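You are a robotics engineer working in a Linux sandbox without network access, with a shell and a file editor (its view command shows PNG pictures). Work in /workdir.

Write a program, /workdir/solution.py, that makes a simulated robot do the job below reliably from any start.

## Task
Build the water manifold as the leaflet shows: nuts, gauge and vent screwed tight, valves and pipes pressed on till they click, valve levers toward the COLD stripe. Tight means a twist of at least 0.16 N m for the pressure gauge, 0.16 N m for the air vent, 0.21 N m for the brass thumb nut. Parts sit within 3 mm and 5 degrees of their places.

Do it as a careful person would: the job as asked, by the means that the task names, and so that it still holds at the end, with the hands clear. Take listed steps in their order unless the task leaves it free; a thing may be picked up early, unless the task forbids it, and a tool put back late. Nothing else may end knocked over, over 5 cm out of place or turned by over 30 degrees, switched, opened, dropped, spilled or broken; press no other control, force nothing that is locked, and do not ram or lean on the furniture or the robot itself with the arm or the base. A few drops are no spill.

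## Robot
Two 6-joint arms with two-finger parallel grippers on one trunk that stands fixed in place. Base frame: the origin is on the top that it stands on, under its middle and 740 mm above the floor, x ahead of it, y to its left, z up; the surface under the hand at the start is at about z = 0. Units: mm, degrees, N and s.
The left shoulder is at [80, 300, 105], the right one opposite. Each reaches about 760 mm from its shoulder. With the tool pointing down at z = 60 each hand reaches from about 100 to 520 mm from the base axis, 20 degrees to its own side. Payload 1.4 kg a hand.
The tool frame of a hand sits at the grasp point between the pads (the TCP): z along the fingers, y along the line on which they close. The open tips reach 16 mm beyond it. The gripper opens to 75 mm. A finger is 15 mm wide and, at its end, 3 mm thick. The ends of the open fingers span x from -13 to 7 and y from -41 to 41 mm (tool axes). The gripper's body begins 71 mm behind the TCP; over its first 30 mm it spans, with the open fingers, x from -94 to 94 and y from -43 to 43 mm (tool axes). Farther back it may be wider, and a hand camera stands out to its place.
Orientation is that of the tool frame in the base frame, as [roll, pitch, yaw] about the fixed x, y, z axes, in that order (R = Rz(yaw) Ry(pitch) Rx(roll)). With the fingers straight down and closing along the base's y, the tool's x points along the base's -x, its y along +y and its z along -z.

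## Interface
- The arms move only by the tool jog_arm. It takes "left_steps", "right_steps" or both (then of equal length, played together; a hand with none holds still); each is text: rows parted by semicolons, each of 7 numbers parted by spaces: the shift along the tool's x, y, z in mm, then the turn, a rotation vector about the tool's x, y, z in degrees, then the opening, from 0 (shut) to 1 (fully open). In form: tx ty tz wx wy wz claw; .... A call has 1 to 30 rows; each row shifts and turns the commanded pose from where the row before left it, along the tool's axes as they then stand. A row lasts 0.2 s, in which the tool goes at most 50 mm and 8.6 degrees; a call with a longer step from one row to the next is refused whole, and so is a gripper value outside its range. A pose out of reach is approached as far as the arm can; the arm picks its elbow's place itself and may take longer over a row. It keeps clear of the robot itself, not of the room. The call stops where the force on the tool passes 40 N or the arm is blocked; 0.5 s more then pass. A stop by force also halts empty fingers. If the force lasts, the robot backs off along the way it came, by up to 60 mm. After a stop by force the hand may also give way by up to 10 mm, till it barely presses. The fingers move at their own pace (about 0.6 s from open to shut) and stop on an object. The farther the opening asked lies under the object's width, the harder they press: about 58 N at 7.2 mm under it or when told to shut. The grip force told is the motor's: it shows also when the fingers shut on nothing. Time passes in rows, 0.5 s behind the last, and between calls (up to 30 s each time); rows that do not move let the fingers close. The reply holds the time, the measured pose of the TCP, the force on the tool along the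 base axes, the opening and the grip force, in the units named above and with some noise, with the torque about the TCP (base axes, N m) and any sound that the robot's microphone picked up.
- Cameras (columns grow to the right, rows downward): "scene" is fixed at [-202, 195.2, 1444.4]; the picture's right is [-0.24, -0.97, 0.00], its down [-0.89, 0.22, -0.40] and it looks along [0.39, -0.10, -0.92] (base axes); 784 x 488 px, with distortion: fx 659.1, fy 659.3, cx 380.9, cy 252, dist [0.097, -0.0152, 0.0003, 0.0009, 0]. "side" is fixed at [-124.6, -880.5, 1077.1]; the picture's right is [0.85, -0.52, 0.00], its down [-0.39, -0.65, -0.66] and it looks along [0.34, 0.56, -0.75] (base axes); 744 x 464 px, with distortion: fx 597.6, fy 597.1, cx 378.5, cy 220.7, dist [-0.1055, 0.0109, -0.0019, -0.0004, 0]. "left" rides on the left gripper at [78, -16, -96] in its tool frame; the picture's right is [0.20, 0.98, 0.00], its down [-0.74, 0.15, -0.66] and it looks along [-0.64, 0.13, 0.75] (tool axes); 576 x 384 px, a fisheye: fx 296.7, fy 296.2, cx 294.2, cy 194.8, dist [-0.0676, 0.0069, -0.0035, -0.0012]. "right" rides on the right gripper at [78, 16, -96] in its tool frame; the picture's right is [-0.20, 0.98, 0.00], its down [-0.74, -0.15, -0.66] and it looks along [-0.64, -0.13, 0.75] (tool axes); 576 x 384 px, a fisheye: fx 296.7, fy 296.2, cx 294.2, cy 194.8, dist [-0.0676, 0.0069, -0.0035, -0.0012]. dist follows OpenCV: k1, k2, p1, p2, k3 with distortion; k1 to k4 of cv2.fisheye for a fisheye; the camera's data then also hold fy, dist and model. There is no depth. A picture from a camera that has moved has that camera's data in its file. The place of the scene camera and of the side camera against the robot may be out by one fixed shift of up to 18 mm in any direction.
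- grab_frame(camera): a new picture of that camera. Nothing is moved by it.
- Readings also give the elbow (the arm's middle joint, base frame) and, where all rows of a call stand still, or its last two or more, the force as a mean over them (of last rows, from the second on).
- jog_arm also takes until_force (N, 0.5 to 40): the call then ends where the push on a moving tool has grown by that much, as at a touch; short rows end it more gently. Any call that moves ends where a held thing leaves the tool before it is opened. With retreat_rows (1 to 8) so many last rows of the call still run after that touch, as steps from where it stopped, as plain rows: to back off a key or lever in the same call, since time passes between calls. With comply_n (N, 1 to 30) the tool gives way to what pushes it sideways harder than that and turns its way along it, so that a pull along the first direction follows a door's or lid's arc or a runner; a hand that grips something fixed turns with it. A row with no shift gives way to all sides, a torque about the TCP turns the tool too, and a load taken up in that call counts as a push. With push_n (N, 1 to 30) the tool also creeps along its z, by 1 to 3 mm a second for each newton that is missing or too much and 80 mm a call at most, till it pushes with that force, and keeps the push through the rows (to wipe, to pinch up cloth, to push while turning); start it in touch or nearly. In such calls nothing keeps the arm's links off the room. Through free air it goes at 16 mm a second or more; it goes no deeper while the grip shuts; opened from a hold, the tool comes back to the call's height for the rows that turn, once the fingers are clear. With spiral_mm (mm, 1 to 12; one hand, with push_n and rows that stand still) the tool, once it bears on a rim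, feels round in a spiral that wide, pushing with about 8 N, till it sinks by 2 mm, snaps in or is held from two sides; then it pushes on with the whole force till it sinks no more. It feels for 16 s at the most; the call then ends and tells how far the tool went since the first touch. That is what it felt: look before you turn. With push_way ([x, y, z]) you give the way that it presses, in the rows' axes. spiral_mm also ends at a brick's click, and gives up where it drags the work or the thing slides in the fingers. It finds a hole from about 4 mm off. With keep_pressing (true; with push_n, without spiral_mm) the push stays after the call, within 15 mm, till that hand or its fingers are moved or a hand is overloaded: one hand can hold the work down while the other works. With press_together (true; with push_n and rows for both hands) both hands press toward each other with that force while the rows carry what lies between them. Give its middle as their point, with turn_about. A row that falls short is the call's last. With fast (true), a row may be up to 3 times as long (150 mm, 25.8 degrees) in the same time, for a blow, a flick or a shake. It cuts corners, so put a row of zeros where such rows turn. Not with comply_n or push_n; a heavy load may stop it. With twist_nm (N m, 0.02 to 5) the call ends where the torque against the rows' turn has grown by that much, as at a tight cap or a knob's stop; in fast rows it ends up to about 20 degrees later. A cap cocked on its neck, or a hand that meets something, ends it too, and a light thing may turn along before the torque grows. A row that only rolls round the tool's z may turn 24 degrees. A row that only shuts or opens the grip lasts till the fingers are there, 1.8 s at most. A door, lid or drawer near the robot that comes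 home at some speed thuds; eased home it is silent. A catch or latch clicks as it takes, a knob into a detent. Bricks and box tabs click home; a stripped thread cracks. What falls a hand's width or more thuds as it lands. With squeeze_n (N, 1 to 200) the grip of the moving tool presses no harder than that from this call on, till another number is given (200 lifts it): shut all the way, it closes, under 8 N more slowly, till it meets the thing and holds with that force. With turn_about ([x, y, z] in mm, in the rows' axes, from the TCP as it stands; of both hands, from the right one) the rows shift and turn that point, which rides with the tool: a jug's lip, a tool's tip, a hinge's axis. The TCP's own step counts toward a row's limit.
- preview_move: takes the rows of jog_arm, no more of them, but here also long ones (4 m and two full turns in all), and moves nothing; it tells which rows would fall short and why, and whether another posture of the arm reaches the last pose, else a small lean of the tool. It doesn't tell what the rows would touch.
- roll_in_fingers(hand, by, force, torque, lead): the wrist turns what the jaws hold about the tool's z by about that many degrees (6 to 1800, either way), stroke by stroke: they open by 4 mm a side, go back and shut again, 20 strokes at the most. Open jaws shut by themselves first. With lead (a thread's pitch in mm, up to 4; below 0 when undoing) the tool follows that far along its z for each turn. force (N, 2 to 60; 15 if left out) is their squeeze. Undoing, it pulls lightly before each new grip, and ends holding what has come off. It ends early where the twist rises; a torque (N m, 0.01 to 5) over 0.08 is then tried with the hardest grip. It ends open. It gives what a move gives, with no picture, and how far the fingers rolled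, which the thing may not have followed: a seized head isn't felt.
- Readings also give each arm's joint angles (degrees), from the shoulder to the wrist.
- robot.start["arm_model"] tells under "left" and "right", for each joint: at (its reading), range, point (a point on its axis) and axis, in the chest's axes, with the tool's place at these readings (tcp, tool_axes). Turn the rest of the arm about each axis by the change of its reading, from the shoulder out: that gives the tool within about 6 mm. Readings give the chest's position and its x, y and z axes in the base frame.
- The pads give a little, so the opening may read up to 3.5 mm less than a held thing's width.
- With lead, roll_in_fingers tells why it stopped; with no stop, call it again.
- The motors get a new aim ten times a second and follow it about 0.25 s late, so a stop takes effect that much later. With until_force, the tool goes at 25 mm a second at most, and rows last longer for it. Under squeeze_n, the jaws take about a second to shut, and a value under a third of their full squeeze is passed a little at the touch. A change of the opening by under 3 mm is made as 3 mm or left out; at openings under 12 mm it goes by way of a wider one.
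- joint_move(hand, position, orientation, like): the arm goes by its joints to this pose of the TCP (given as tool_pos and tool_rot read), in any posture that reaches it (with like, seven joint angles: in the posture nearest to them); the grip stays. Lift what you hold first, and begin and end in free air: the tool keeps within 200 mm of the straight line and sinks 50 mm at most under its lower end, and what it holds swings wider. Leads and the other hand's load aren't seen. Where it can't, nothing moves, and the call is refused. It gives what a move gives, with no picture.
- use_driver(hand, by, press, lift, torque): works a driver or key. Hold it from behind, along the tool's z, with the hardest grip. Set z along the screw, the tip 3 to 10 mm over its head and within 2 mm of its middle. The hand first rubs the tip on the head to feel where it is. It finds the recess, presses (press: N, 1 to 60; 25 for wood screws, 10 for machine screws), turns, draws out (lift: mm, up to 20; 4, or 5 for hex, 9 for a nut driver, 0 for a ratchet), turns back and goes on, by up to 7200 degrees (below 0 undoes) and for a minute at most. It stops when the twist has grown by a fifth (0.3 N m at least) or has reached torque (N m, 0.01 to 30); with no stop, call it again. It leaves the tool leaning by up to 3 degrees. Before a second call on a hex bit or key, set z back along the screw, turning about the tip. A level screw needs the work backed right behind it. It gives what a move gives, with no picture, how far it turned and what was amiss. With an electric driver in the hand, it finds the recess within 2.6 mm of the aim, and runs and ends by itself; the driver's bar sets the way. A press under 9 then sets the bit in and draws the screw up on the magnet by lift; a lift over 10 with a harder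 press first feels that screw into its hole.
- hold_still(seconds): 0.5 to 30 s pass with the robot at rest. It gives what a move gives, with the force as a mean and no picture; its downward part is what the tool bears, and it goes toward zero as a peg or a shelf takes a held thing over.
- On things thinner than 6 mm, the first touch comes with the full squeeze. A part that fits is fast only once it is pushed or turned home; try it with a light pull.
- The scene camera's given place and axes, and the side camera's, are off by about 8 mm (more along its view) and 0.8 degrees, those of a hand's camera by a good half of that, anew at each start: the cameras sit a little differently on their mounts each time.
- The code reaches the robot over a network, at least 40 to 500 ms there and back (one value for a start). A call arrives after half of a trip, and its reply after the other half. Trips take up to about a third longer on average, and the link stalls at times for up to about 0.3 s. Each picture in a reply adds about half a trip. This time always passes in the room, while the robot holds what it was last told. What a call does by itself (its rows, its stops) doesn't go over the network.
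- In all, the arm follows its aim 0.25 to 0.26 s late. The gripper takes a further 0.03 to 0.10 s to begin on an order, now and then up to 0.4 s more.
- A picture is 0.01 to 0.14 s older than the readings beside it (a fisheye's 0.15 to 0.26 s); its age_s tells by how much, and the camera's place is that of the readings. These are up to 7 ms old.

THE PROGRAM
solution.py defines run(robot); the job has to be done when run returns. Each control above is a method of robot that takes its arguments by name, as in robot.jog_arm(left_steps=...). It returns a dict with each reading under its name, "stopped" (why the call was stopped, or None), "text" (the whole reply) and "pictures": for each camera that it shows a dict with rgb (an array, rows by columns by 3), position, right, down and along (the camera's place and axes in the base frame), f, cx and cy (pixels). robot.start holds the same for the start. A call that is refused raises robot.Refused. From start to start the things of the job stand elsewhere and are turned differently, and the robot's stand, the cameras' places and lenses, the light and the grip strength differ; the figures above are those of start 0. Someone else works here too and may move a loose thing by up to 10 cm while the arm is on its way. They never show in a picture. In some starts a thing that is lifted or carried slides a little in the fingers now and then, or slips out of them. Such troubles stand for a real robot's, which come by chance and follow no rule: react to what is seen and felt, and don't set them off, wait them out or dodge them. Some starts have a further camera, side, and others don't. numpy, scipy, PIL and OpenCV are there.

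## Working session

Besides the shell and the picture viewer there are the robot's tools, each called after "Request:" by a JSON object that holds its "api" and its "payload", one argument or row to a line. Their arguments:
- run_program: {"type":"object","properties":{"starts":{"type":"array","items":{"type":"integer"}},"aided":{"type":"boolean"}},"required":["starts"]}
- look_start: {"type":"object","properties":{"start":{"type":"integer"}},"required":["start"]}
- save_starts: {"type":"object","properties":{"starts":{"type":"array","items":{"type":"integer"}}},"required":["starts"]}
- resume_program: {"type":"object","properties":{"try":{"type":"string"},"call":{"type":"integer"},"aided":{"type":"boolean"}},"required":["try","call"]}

Start 0 reads:
time_s: 0.0
left_tool_pos: [395.7, 295.4, 121.6]
left_tool_rot: [-179.6, -0.7, -179.9]
left_wrist_force: [0.0, 0.0, -0.4]
left_moment: [-0.03, 0.04, -0.03]
left_grip_width: 75.0
left_finger_force: 0.1
left_joint angles: [0.5, 24.8, 0.0, 75.1, 80.7, 89.6, 0.6]
left_elbow: [191.0, 299.0, 345.1]
right_tool_pos: [397.3, -295.5, 124.8]
right_tool_rot: [179.6, -0.9, -180.0]
right_wrist_force: [-0.5, -0.1, -0.6]
right_moment: [0.01, -0.04, 0.02]
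right_grip_width: 75.0
right_finger_force: 0.1
right_joint angles: [0.5, 25.5, 0.0, 73.5, 81.9, 89.6, 0.5]
right_elbow: [193.9, -298.9, 343.0]
chest position: [-0.0, 0.1, 104.8]
chest axes: [[1.0, 0.0, 0.0], [0.0, 1.0, 0.0], [0.0, 0.0, 1.0]]
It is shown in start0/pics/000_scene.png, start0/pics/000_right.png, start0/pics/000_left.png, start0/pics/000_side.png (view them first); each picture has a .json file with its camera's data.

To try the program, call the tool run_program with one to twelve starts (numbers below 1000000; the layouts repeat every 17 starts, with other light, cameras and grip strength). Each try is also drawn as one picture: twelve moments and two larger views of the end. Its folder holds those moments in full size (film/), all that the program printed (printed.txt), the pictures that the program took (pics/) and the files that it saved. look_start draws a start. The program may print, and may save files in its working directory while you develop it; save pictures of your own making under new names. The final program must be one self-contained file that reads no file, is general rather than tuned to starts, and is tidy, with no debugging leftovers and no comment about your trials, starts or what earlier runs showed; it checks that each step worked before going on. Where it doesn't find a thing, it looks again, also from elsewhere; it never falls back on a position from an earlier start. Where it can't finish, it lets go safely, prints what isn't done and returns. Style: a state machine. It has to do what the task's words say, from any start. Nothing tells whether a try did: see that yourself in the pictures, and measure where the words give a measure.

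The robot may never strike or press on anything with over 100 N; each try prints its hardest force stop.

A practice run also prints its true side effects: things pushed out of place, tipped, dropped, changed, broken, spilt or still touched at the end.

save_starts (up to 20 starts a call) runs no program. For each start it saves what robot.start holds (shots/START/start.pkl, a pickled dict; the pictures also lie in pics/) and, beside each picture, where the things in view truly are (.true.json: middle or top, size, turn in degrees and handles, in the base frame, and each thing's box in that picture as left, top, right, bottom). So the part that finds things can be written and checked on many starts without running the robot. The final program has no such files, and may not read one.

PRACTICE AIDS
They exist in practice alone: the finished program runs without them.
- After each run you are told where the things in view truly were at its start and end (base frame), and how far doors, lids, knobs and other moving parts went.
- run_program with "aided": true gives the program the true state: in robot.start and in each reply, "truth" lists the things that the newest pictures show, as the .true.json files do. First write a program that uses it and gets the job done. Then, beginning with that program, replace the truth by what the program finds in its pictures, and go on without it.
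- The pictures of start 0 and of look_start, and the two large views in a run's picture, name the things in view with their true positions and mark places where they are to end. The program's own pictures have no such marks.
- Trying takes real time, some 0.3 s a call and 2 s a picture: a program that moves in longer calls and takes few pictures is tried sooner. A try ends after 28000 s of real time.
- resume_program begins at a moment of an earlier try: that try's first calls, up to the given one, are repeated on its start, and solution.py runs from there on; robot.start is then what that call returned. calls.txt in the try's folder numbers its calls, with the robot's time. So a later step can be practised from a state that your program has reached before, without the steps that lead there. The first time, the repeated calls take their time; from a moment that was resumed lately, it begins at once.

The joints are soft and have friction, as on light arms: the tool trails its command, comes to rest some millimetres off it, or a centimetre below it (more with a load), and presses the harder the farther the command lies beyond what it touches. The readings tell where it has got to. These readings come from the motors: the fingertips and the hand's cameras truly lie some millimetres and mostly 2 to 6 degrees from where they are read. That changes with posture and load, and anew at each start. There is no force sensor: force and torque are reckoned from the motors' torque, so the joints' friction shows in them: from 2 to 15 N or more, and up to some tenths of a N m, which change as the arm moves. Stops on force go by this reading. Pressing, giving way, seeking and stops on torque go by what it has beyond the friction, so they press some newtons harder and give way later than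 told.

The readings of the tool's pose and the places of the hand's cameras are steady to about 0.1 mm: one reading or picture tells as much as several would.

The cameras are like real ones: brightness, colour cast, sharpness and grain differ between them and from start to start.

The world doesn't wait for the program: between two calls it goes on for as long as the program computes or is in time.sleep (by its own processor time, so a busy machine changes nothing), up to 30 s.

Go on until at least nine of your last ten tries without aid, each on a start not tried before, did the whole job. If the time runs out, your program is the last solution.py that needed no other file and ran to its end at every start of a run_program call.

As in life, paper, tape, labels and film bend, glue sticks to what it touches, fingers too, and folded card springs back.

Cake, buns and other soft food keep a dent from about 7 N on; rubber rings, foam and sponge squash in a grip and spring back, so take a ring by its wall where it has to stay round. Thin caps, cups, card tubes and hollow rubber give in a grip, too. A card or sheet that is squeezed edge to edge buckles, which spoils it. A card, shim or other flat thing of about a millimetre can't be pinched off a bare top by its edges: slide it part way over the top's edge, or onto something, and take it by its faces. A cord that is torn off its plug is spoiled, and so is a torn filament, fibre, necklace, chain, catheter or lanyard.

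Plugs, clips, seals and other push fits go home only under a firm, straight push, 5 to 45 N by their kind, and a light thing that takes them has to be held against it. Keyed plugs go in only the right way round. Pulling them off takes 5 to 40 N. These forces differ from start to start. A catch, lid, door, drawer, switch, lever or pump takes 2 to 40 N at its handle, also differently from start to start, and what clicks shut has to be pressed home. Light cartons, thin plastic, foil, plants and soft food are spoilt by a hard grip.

```bash
cd /workdir; ls -laR . | head -50; for f in start0/pics/*.json; do echo $f; cat $f; echo; done; nproc; free -g; python3 -c "import cv2,scipy,numpy;print(cv2.__version__,scipy.__version__,numpy.__version__)"; pip list 2>/dev/null
```

```text
.:
total 16
drwxr-xr-x  4 agent agent 4096 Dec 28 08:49 .
drwxr-xr-x 22 root  root  4096 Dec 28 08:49 ..
drwxr-xr-x  2 agent agent 4096 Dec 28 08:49 pics
drwxr-xr-x  3 agent agent 4096 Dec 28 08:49 start0

./pics:
total 8
drwxr-xr-x 2 agent agent 4096 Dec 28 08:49 .
drwxr-xr-x 4 agent agent 4096 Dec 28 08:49 ..

./start0:
total 12
drwxr-xr-x 3 agent agent 4096 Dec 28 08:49 .
drwxr-xr-x 4 agent agent 4096 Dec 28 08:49 ..
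drwxr-xr-x 2 agent agent 4096 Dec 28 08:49 pics

./start0/pics:
total 1648
drwxr-xr-x 2 agent agent   4096 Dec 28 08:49 .
drwxr-xr-x 3 agent agent   4096 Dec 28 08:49 ..
-rw-r--r-- 1 agent agent    273 Jan  1  1970 000_left.json
-rw-r--r-- 1 agent agent 289704 Jan  1  1970 000_left.png
-rw-r--r-- 1 agent agent    273 Jan  1  1970 000_right.json
-rw-r--r-- 1 agent agent 342776 Jan  1  1970 000_right.png
-rw-r--r-- 1 agent agent    275 Jan  1  1970 000_scene.json
-rw-r--r-- 1 agent agent 509321 Jan  1  1970 000_scene.png
-rw-r--r-- 1 agent agent    278 Jan  1  1970 000_side.json
-rw-r--r-- 1 agent agent 514289 Jan  1  1970 000_side.png
start0/pics/000_left.json
{"position": [318.5, 279.6, 219.1], "right": [-0.2039, 0.979, -0.0047], "down": [0.7471, 0.1587, 0.6454], "along": [0.6326, 0.1281, -0.7638], "f": 296.7, "cx": 294.2, "cy": 194.8, "fy": 296.2, "dist": [-0.0676, 0.0069, -0.0035, -0.0012], "model": "fisheye", "age_s": 0.194}
start0/pics/000_right.json
{"position": [320.2, -280.0, 223.3], "right": [0.2024, 0.9793, 0.0022], "down": [0.75, -0.1564, 0.6427], "along": [0.6298, -0.1285, -0.7661], "f": 296.7, "cx": 294.2, "cy": 194.8, "fy": 296.2, "dist": [-0.0676, 0.0069, -0.0035, -0.0012], "model": "fisheye", "age_s": 0.161}
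start0/pics/000_scene.json
{"position": [-202.0, 195.2, 1444.4], "right": [-0.2416, -0.9704, 0.0], "down": [-0.8882, 0.2211, -0.4027], "along": [0.3908, -0.0973, -0.9153], "f": 659.1, "cx": 380.9, "cy": 252.0, "fy": 659.3, "dist": [0.097, -0.0152, 0.0003, 0.0009, 0], "model": "radial", "age_s": 0.027}
start0/pics/000_side.json
{"position": [-124.6, -880.5, 1077.1], "right": [0.8547, -0.5191, 0.0], "down": [-0.3919, -0.6452, -0.6558], "along": [0.3404, 0.5605, -0.7549], "f": 597.6, "cx": 378.5, "cy": 220.7, "fy": 597.1, "dist": [-0.1055, 0.0109, -0.0019, -0.0004, 0], "model": "radial", "age_s": 0.037}
2
               total        used        free      shared  buff/cache   available
Mem:               3           0           3           0           0           3
Swap:              0           0           0
4.12.0 1.16.1 2.3.5
```

View /workdir/start0/pics/000_scene.png

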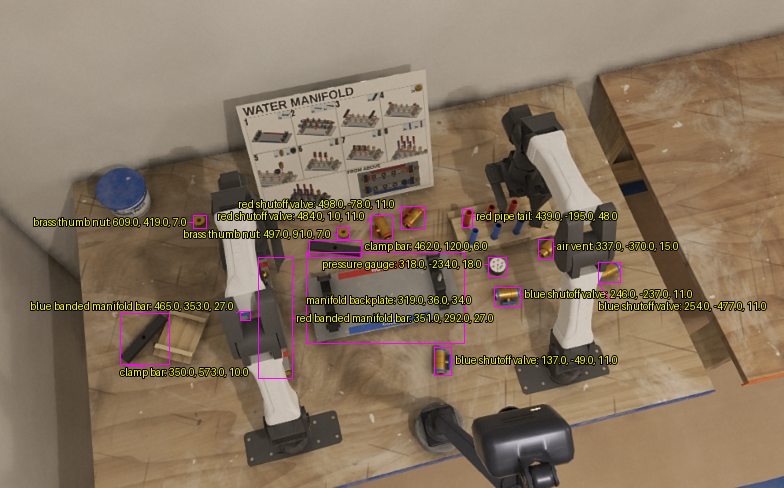

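View /workdir/start0/pics/000_right.png

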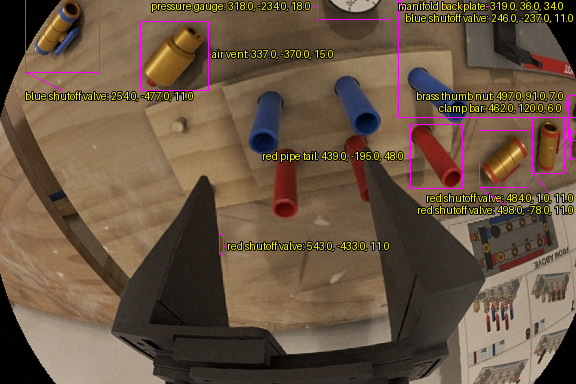

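View /workdir/start0/pics/000_left.png

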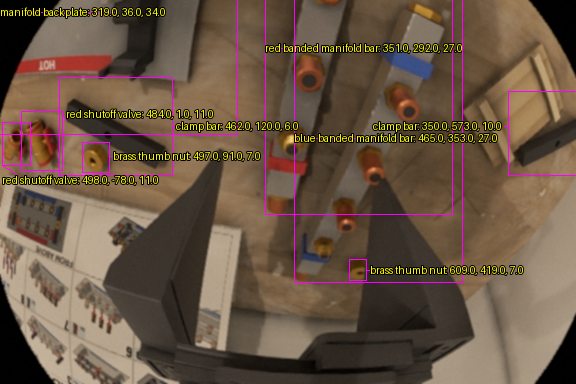

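View /workdir/start0/pics/000_side.png

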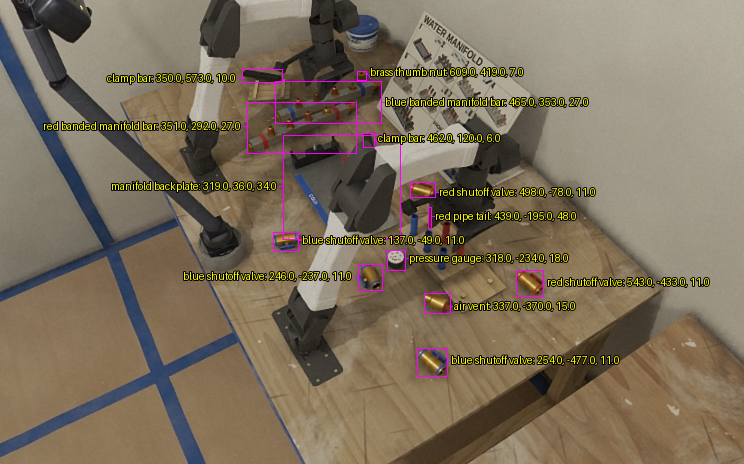

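Request:
{"api": "save_starts", "payload": {
  "starts": [0,1,2,3,4,5,6,7,8,9,10,11,12,13,14,15,16]
}}

```text
shots/0: start.pkl, pics/000_scene.true.json, pics/000_right.true.json, pics/000_left.true.json, pics/000_side.true.json
shots/1: start.pkl, pics/000_scene.true.json, pics/000_right.true.json, pics/000_left.true.json, pics/000_side.true.json
shots/2: start.pkl, pics/000_scene.true.json, pics/000_right.true.json, pics/000_left.true.json, pics/000_side.true.json
shots/3: start.pkl, pics/000_scene.true.json, pics/000_right.true.json, pics/000_left.true.json, pics/000_side.true.json
shots/4: start.pkl, pics/000_scene.true.json, pics/000_right.true.json, pics/000_left.true.json, pics/000_side.true.json
shots/5: start.pkl, pics/000_scene.true.json, pics/000_right.true.json, pics/000_left.true.json, pics/000_side.true.json
shots/6: start.pkl, pics/000_scene.true.json, pics/000_right.true.json, pics/000_left.true.json, pics/000_side.true.json
shots/7: start.pkl, pics/000_scene.true.json, pics/000_right.true.json, pics/000_left.true.json, pics/000_side.true.json
shots/8: start.pkl, pics/000_scene.true.json, pics/000_right.true.json, pics/000_left.true.json, pics/000_side.true.json
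shots/9: start.pkl, pics/000_scene.true.json, pics/000_right.true.json, pics/000_left.true.json, pics/000_side.true.json
shots/10: start.pkl, pics/000_scene.true.json, pics/000_right.true.json, pics/000_left.true.json, pics/000_side.true.json
shots/11: start.pkl, pics/000_scene.true.json, pics/000_right.true.json, pics/000_left.true.json, pics/000_side.true.json
shots/12: start.pkl, pics/000_scene.true.json, pics/000_right.true.json, pics/000_left.true.json, pics/000_side.true.json
shots/13: start.pkl, pics/000_scene.true.json, pics/000_right.true.json, pics/000_left.true.json, pics/000_side.true.json
shots/14: start.pkl, pics/000_scene.true.json, pics/000_right.true.json, pics/000_left.true.json, pics/000_side.true.json
shots/15: start.pkl, pics/000_scene.true.json, pics/000_right.true.json, pics/000_left.true.json, pics/000_side.true.json
shots/16: start.pkl, pics/000_scene.true.json, pics/000_right.true.json, pics/000_left.true.json, pics/000_side.true.json
```

```bash
cd /workdir; ls shots/0 shots/0/pics; cat shots/0/pics/000_scene.true.json; echo; python3 -c "
import pickle
d=pickle.load(open('shots/0/start.pkl','rb'))
for k,v in d.items():
    if k=='pictures':
        for c,p in v.items(): print(c,{a:(b.shape if a=='rgb' else b) for a,b in p.items()})
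    else: print(k,':',v)
"; python3 -m pip list 2>/dev/null; python3 --version; which gcc g++ cc clang
```

```text
shots/0:
pics
start.pkl

shots/0/pics:
000_left.json
000_left.png
000_left.true.json
000_right.json
000_right.png
000_right.true.json
000_scene.json
000_scene.png
000_scene.true.json
000_side.json
000_side.png
000_side.true.json
{"time_s": 0.0, "things": [{"name": "manifold backplate", "centre": [319.0, 36.0, 34.0], "size": [340.0, 156.0, 67.0], "yaw": -92.0, "tilt": 0, "foot_top_z": [0.0, 67.0], "box": [306, 252, 464, 343]}, {"name": "red banded manifold bar", "centre": [351.0, 292.0, 27.0], "size": [326.0, 30.0, 54.0], "yaw": 1.0, "tilt": 0, "foot_top_z": [0.0, 54.0], "box": [258, 257, 292, 378]}, {"name": "blue banded manifold bar", "centre": [465.0, 353.0, 27.0], "size": [326.0, 30.0, 54.0], "yaw": -3.0, "tilt": 0, "foot_top_z": [0.0, 54.0], "box": [240, 311, 250, 320]}, {"name": "clamp bar", "centre": [350.0, 573.0, 10.0], "size": [22.0, 122.0, 12.0], "yaw": -142.0, "tilt": 7, "foot_top_z": [0.0, 20.0], "box": [120, 313, 169, 364]}, {"name": "clamp bar", "centre": [462.0, 120.0, 6.0], "size": [22.0, 122.0, 12.0], "yaw": -22.0, "tilt": 0, "foot_top_z": [0.0, 12.0], "box": [309, 240, 361, 257]}, {"name": "brass thumb nut", "centre": [609.0, 419.0, 7.0], "size": [28.0, 28.0, 14.0], "yaw": -86.0, "tilt": 0, "foot_top_z": [0.0, 14.0], "box": [193, 215, 206, 228]}, {"name": "brass thumb nut", "centre": [497.0, 91.0, 7.0], "size": [28.0, 28.0, 14.0], "yaw": 31.0, "tilt": 0, "foot_top_z": [0.0, 14.0], "box": [337, 227, 349, 239]}, {"name": "pressure gauge", "centre": [318.0, -234.0, 18.0], "size": [40.0, 40.0, 35.0], "yaw": -51.0, "tilt": 0, "foot_top_z": [0.0, 35.0], "box": [488, 257, 506, 276]}, {"name": "air vent", "centre": [337.0, -370.0, 15.0], "size": [30.0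, 30.0, 55.0], "yaw": 118.0, "tilt": 90, "foot_top_z": [0.0, 30.0], "box": [538, 239, 553, 259]}, {"name": "red shutoff valve", "centre": [484.0, 1.0, 11.0], "size": [25.0, 38.0, 56.0], "yaw": 99.0, "tilt": 90, "foot_top_z": [-5.0, 27.0], "box": [371, 215, 392, 240]}, {"name": "red shutoff valve", "centre": [498.0, -78.0, 11.0], "size": [25.0, 38.0, 56.0], "yaw": 36.0, "tilt": 90, "foot_top_z": [-5.0, 27.0], "box": [401, 206, 424, 229]}, {"name": "red shutoff valve", "centre": [543.0, -433.0, 11.0], "size": [25.0, 38.0, 56.0], "yaw": 8.0, "tilt": 90, "foot_top_z": [-5.0, 27.0]}, {"name": "blue shutoff valve", "centre": [246.0, -237.0, 11.0], "size": [25.0, 38.0, 56.0], "yaw": 174.0, "tilt": 90, "foot_top_z": [-5.0, 27.0], "box": [494, 287, 520, 306]}, {"name": "blue shutoff valve", "centre": [137.0, -49.0, 11.0], "size": [25.0, 38.0, 56.0], "yaw": -108.0, "tilt": 90, "foot_top_z": [-5.0, 27.0], "box": [434, 347, 451, 375]}, {"name": "blue shutoff valve", "centre": [254.0, -477.0, 11.0], "size": [25.0, 38.0, 56.0], "yaw": 13.0, "tilt": 90, "foot_top_z": [-5.0, 27.0], "box": [598, 262, 620, 282]}, {"name": "red pipe tail", "centre": [439.0, -195.0, 48.0], "size": [16.0, 16.0, 80.0], "yaw": -90.0, "tilt": 0, "foot_top_z": [8.0, 88.0], "box": [462, 209, 472, 227]}]}
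stopped : None
text : time_s: 0.0
left_tool_pos: [395.7, 295.4, 121.6]
left_tool_rot: [-179.6, -0.7, -179.9]
left_wrist_force: [0.0, 0.0, -0.4]
left_moment: [-0.03, 0.04, -0.03]
left_grip_width: 75.0
left_finger_force: 0.1
left_joint angles: [0.5, 24.8, 0.0, 75.1, 80.7, 89.6, 0.6]
left_elbow: [191.0, 299.0, 345.1]
right_tool_pos: [397.3, -295.5, 124.8]
right_tool_rot: [179.6, -0.9, -180.0]
right_wrist_force: [-0.5, -0.1, -0.6]
right_moment: [0.01, -0.04, 0.02]
right_grip_width: 75.0
right_finger_force: 0.1
right_joint angles: [0.5, 25.5, 0.0, 73.5, 81.9, 89.6, 0.5]
right_elbow: [193.9, -298.9, 343.0]
chest position: [-0.0, 0.1, 104.8]
chest axes: [[1.0, 0.0, 0.0], [0.0, 1.0, 0.0], [0.0, 0.0, 1.0]]
time_s : 0.0
left_tool_pos : [395.7, 295.4, 121.6]
left_tool_rot : [-179.6, -0.7, -179.9]
left_wrist_force : [0.0, 0.0, -0.4]
left_moment : [-0.03, 0.04, -0.03]
left_grip_width : 75.0
left_finger_force : 0.1
left_joint angles : [0.5, 24.8, 0.0, 75.1, 80.7, 89.6, 0.6]
left_elbow : [191.0, 299.0, 345.1]
right_tool_pos : [397.3, -295.5, 124.8]
right_tool_rot : [179.6, -0.9, -180.0]
right_wrist_force : [-0.5, -0.1, -0.6]
right_moment : [0.01, -0.04, 0.02]
right_grip_width : 75.0
right_finger_force : 0.1
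right_joint angles : [0.5, 25.5, 0.0, 73.5, 81.9, 89.6, 0.5]
right_elbow : [193.9, -298.9, 343.0]
chest position : [-0.0, 0.1, 104.8]
chest axes : [[1.0, 0.0, 0.0], [0.0, 1.0, 0.0], [0.0, 0.0, 1.0]]
scene {'position': array([-202. ,  195.2, 1444.4]), 'right': array([-0.2416, -0.9704,  0.    ]), 'down': array([-0.8882,  0.2211, -0.4027]), 'along': array([ 0.3908, -0.0973, -0.9153]), 'f': 659.1, 'cx': 380.9, 'cy': 252.0, 'fy': 659.3, 'dist': array([ 0.097 , -0.0152,  0.0003,  0.0009,  0.    ]), 'model': 'radial', 'age_s': 0.027, 'rgb': (488, 784, 3)}
right {'position': array([ 320.2, -280. ,  223.3]), 'right': array([0.2024, 0.9793, 0.0022]), 'down': array([ 0.75  , -0.1564,  0.6427]), 'along': array([ 0.6298, -0.1285, -0.7661]), 'f': 296.7, 'cx': 294.2, 'cy': 194.8, 'fy': 296.2, 'dist': array([-0.0676,  0.0069, -0.0035, -0.0012]), 'model': 'fisheye', 'age_s': 0.161, 'rgb': (384, 576, 3)}
left {'position': array([318.5, 279.6, 219.1]), 'right': array([-0.2039,  0.979 , -0.0047]), 'down': array([0.7471, 0.1587, 0.6454]), 'along': array([ 0.6326,  0.1281, -0.7638]), 'f': 296.7, 'cx': 294.2, 'cy': 194.8, 'fy': 296.2, 'dist': array([-0.0676,  0.0069, -0.0035, -0.0012]), 'model': 'fisheye', 'age_s': 0.194, 'rgb': (384, 576, 3)}
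side {'position': array([-124.6, -880.5, 1077.1]), 'right': array([ 0.8547, -0.5191,  0.    ]), 'down': array([-0.3919, -0.6452, -0.6558]), 'along': array([ 0.3404,  0.5605, -0.7549]), 'f': 597.6, 'cx': 378.5, 'cy': 220.7, 'fy': 597.1, 'dist': array([-0.1055,  0.0109, -0.0019, -0.0004,  0.    ]), 'model': 'radial', 'age_s': 0.037, 'rgb': (464, 744, 3)}
arm_model : {'left': {'at': [0.51, 24.83, 0.0, 75.13, 80.72, 89.6, 0.57], 'range': [[-148.0, 173.0], [-88.0, 118.0], [0.0, 0.0], [2.0, 175.0], [-88.0, 88.0], [2.0, 178.0], [-118.0, 118.0]], 'point': [[60.0, 300.0, -40.9], [80.0, 299.8, 0.0], [80.0, 299.8, 0.0], [190.9, 298.8, 239.6], [442.5, 296.6, 256.3], [481.2, 296.3, 181.9], [441.2, 296.4, 147.1]], 'axis': [[0.0, 0.0, -1.0], [0.0089, 1.0, 0.0], [0.0, 0.0, 0.0], [0.0089, 1.0, 0.0], [0.0089, 1.0, 0.0], [0.9999, -0.0089, -0.0119], [0.0119, 0.0069, 0.9999]], 'slides': [False, False, False, False, False, False, False], 'tcp': [395.7, 295.4, 16.6], 'tool_axes': [[-0.9999, -0.001, 0.0119], [-0.0011, 1.0, -0.0069], [-0.0119, -0.0069, -0.9999]]}, 'right': {'at': [0.53, 25.48, 0.0, 73.52, 81.9, 89.62, 0.5], 'range': [[-148.0, 173.0], [-88.0, 118.0], [0.0, 0.0], [2.0, 175.0], [-88.0, 88.0], [2.0, 178.0], [-118.0, 118.0]], 'point': [[60.0, -300.0, -40.9], [80.0, -299.8, 0.0], [80.0, -299.8, 0.0], [193.6, -298.7, 238.3], [444.9, -296.4, 259.3], [483.3, -296.1, 184.7], [443.2, -296.2, 150.0]], 'axis': [[0.0, 0.0, 1.0], [-0.0093, 1.0, 0.0], [0.0, 0.0, 0.0], [-0.0093, 1.0, 0.0], [-0.0093, 1.0, 0.0], [-0.9998, -0.0093, 0.0157], [-0.0158, 0.0065, -0.9999]], 'slides': [False, False, False, False, False, False, False], 'tcp': [397.2, -295.4, 19.7], 'tool_axes': [[-0.9999, -0.0006, 0.0158], [-0.0005, 1.0, 0.0065], [-0.0158, 0.0065, -0.9999]]}}
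Python 3.13.15which: no gcc in (/usr/local/sbin:/usr/local/bin:/usr/sbin:/usr/bin:/sbin:/bin)
which: no g++ in (/usr/local/sbin:/usr/local/bin:/usr/sbin:/usr/bin:/sbin:/bin)
which: no cc in (/usr/local/sbin:/usr/local/bin:/usr/sbin:/usr/bin:/sbin:/bin)
which: no clang in (/usr/local/sbin:/usr/local/bin:/usr/sbin:/usr/bin:/sbin:/bin)
```

```bash
cd /workdir; mkdir -p v tools; cat > tools/common.py <<'E'
import pickle, json, numpy as np, cv2, glob, os
def start(n): return pickle.load(open(f'/workdir/shots/{n}/start.pkl','rb'))
def truth(n): return json.load(open(f'/workdir/shots/{n}/pics/000_scene.true.json'))['things']
def save(name,rgb,s=1,interp=cv2.INTER_CUBIC):
    if s!=1: rgb=cv2.resize(rgb,None,fx=s,fy=s,interpolation=interp)
    cv2.imwrite(f'/workdir/v/{name}.png',np.ascontiguousarray(rgb[...,::-1]) if rgb.ndim==3 else rgb)
E
cd tools; python3 -c "
from common import *
d=start(0)
im=d['pictures']['scene']['rgb']
save('a',im[50:230,220:450],6)
save('b',im[150:400,80:640],3)
ims=[start(i)['pictures']['scene']['rgb'] for i in range(17)]
for k in range(4):
    s=ims[1+4*k:5+4*k]
    print([i.shape for i in s])
    s=[cv2.resize(i,(784,488)) for i in s]
    save('g%d'%k,np.vstack([np.hstack(s[:2]),np.hstack(s[2:])]))
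"
python3 -c "
import pkgutil; print([m.name for m in pkgutil.iter_modules() if 'site-packages' in str(m.module_finder)])"
```

```text
[(488, 784, 3), (488, 784, 3), (488, 784, 3), (488, 784, 3)]
[(488, 784, 3), (488, 784, 3), (488, 784, 3), (488, 784, 3)]
[(488, 784, 3), (488, 784, 3), (488, 784, 3), (488, 784, 3)]
[(488, 784, 3), (488, 784, 3), (488, 784, 3), (488, 784, 3)]
['OpenGL', 'PIL', 'absl', 'etils', 'fsspec', 'glfw', 'importlib_resources', 'mujoco', 'numpy', 'scipy', 'typing_extensions', 'zipp']
```

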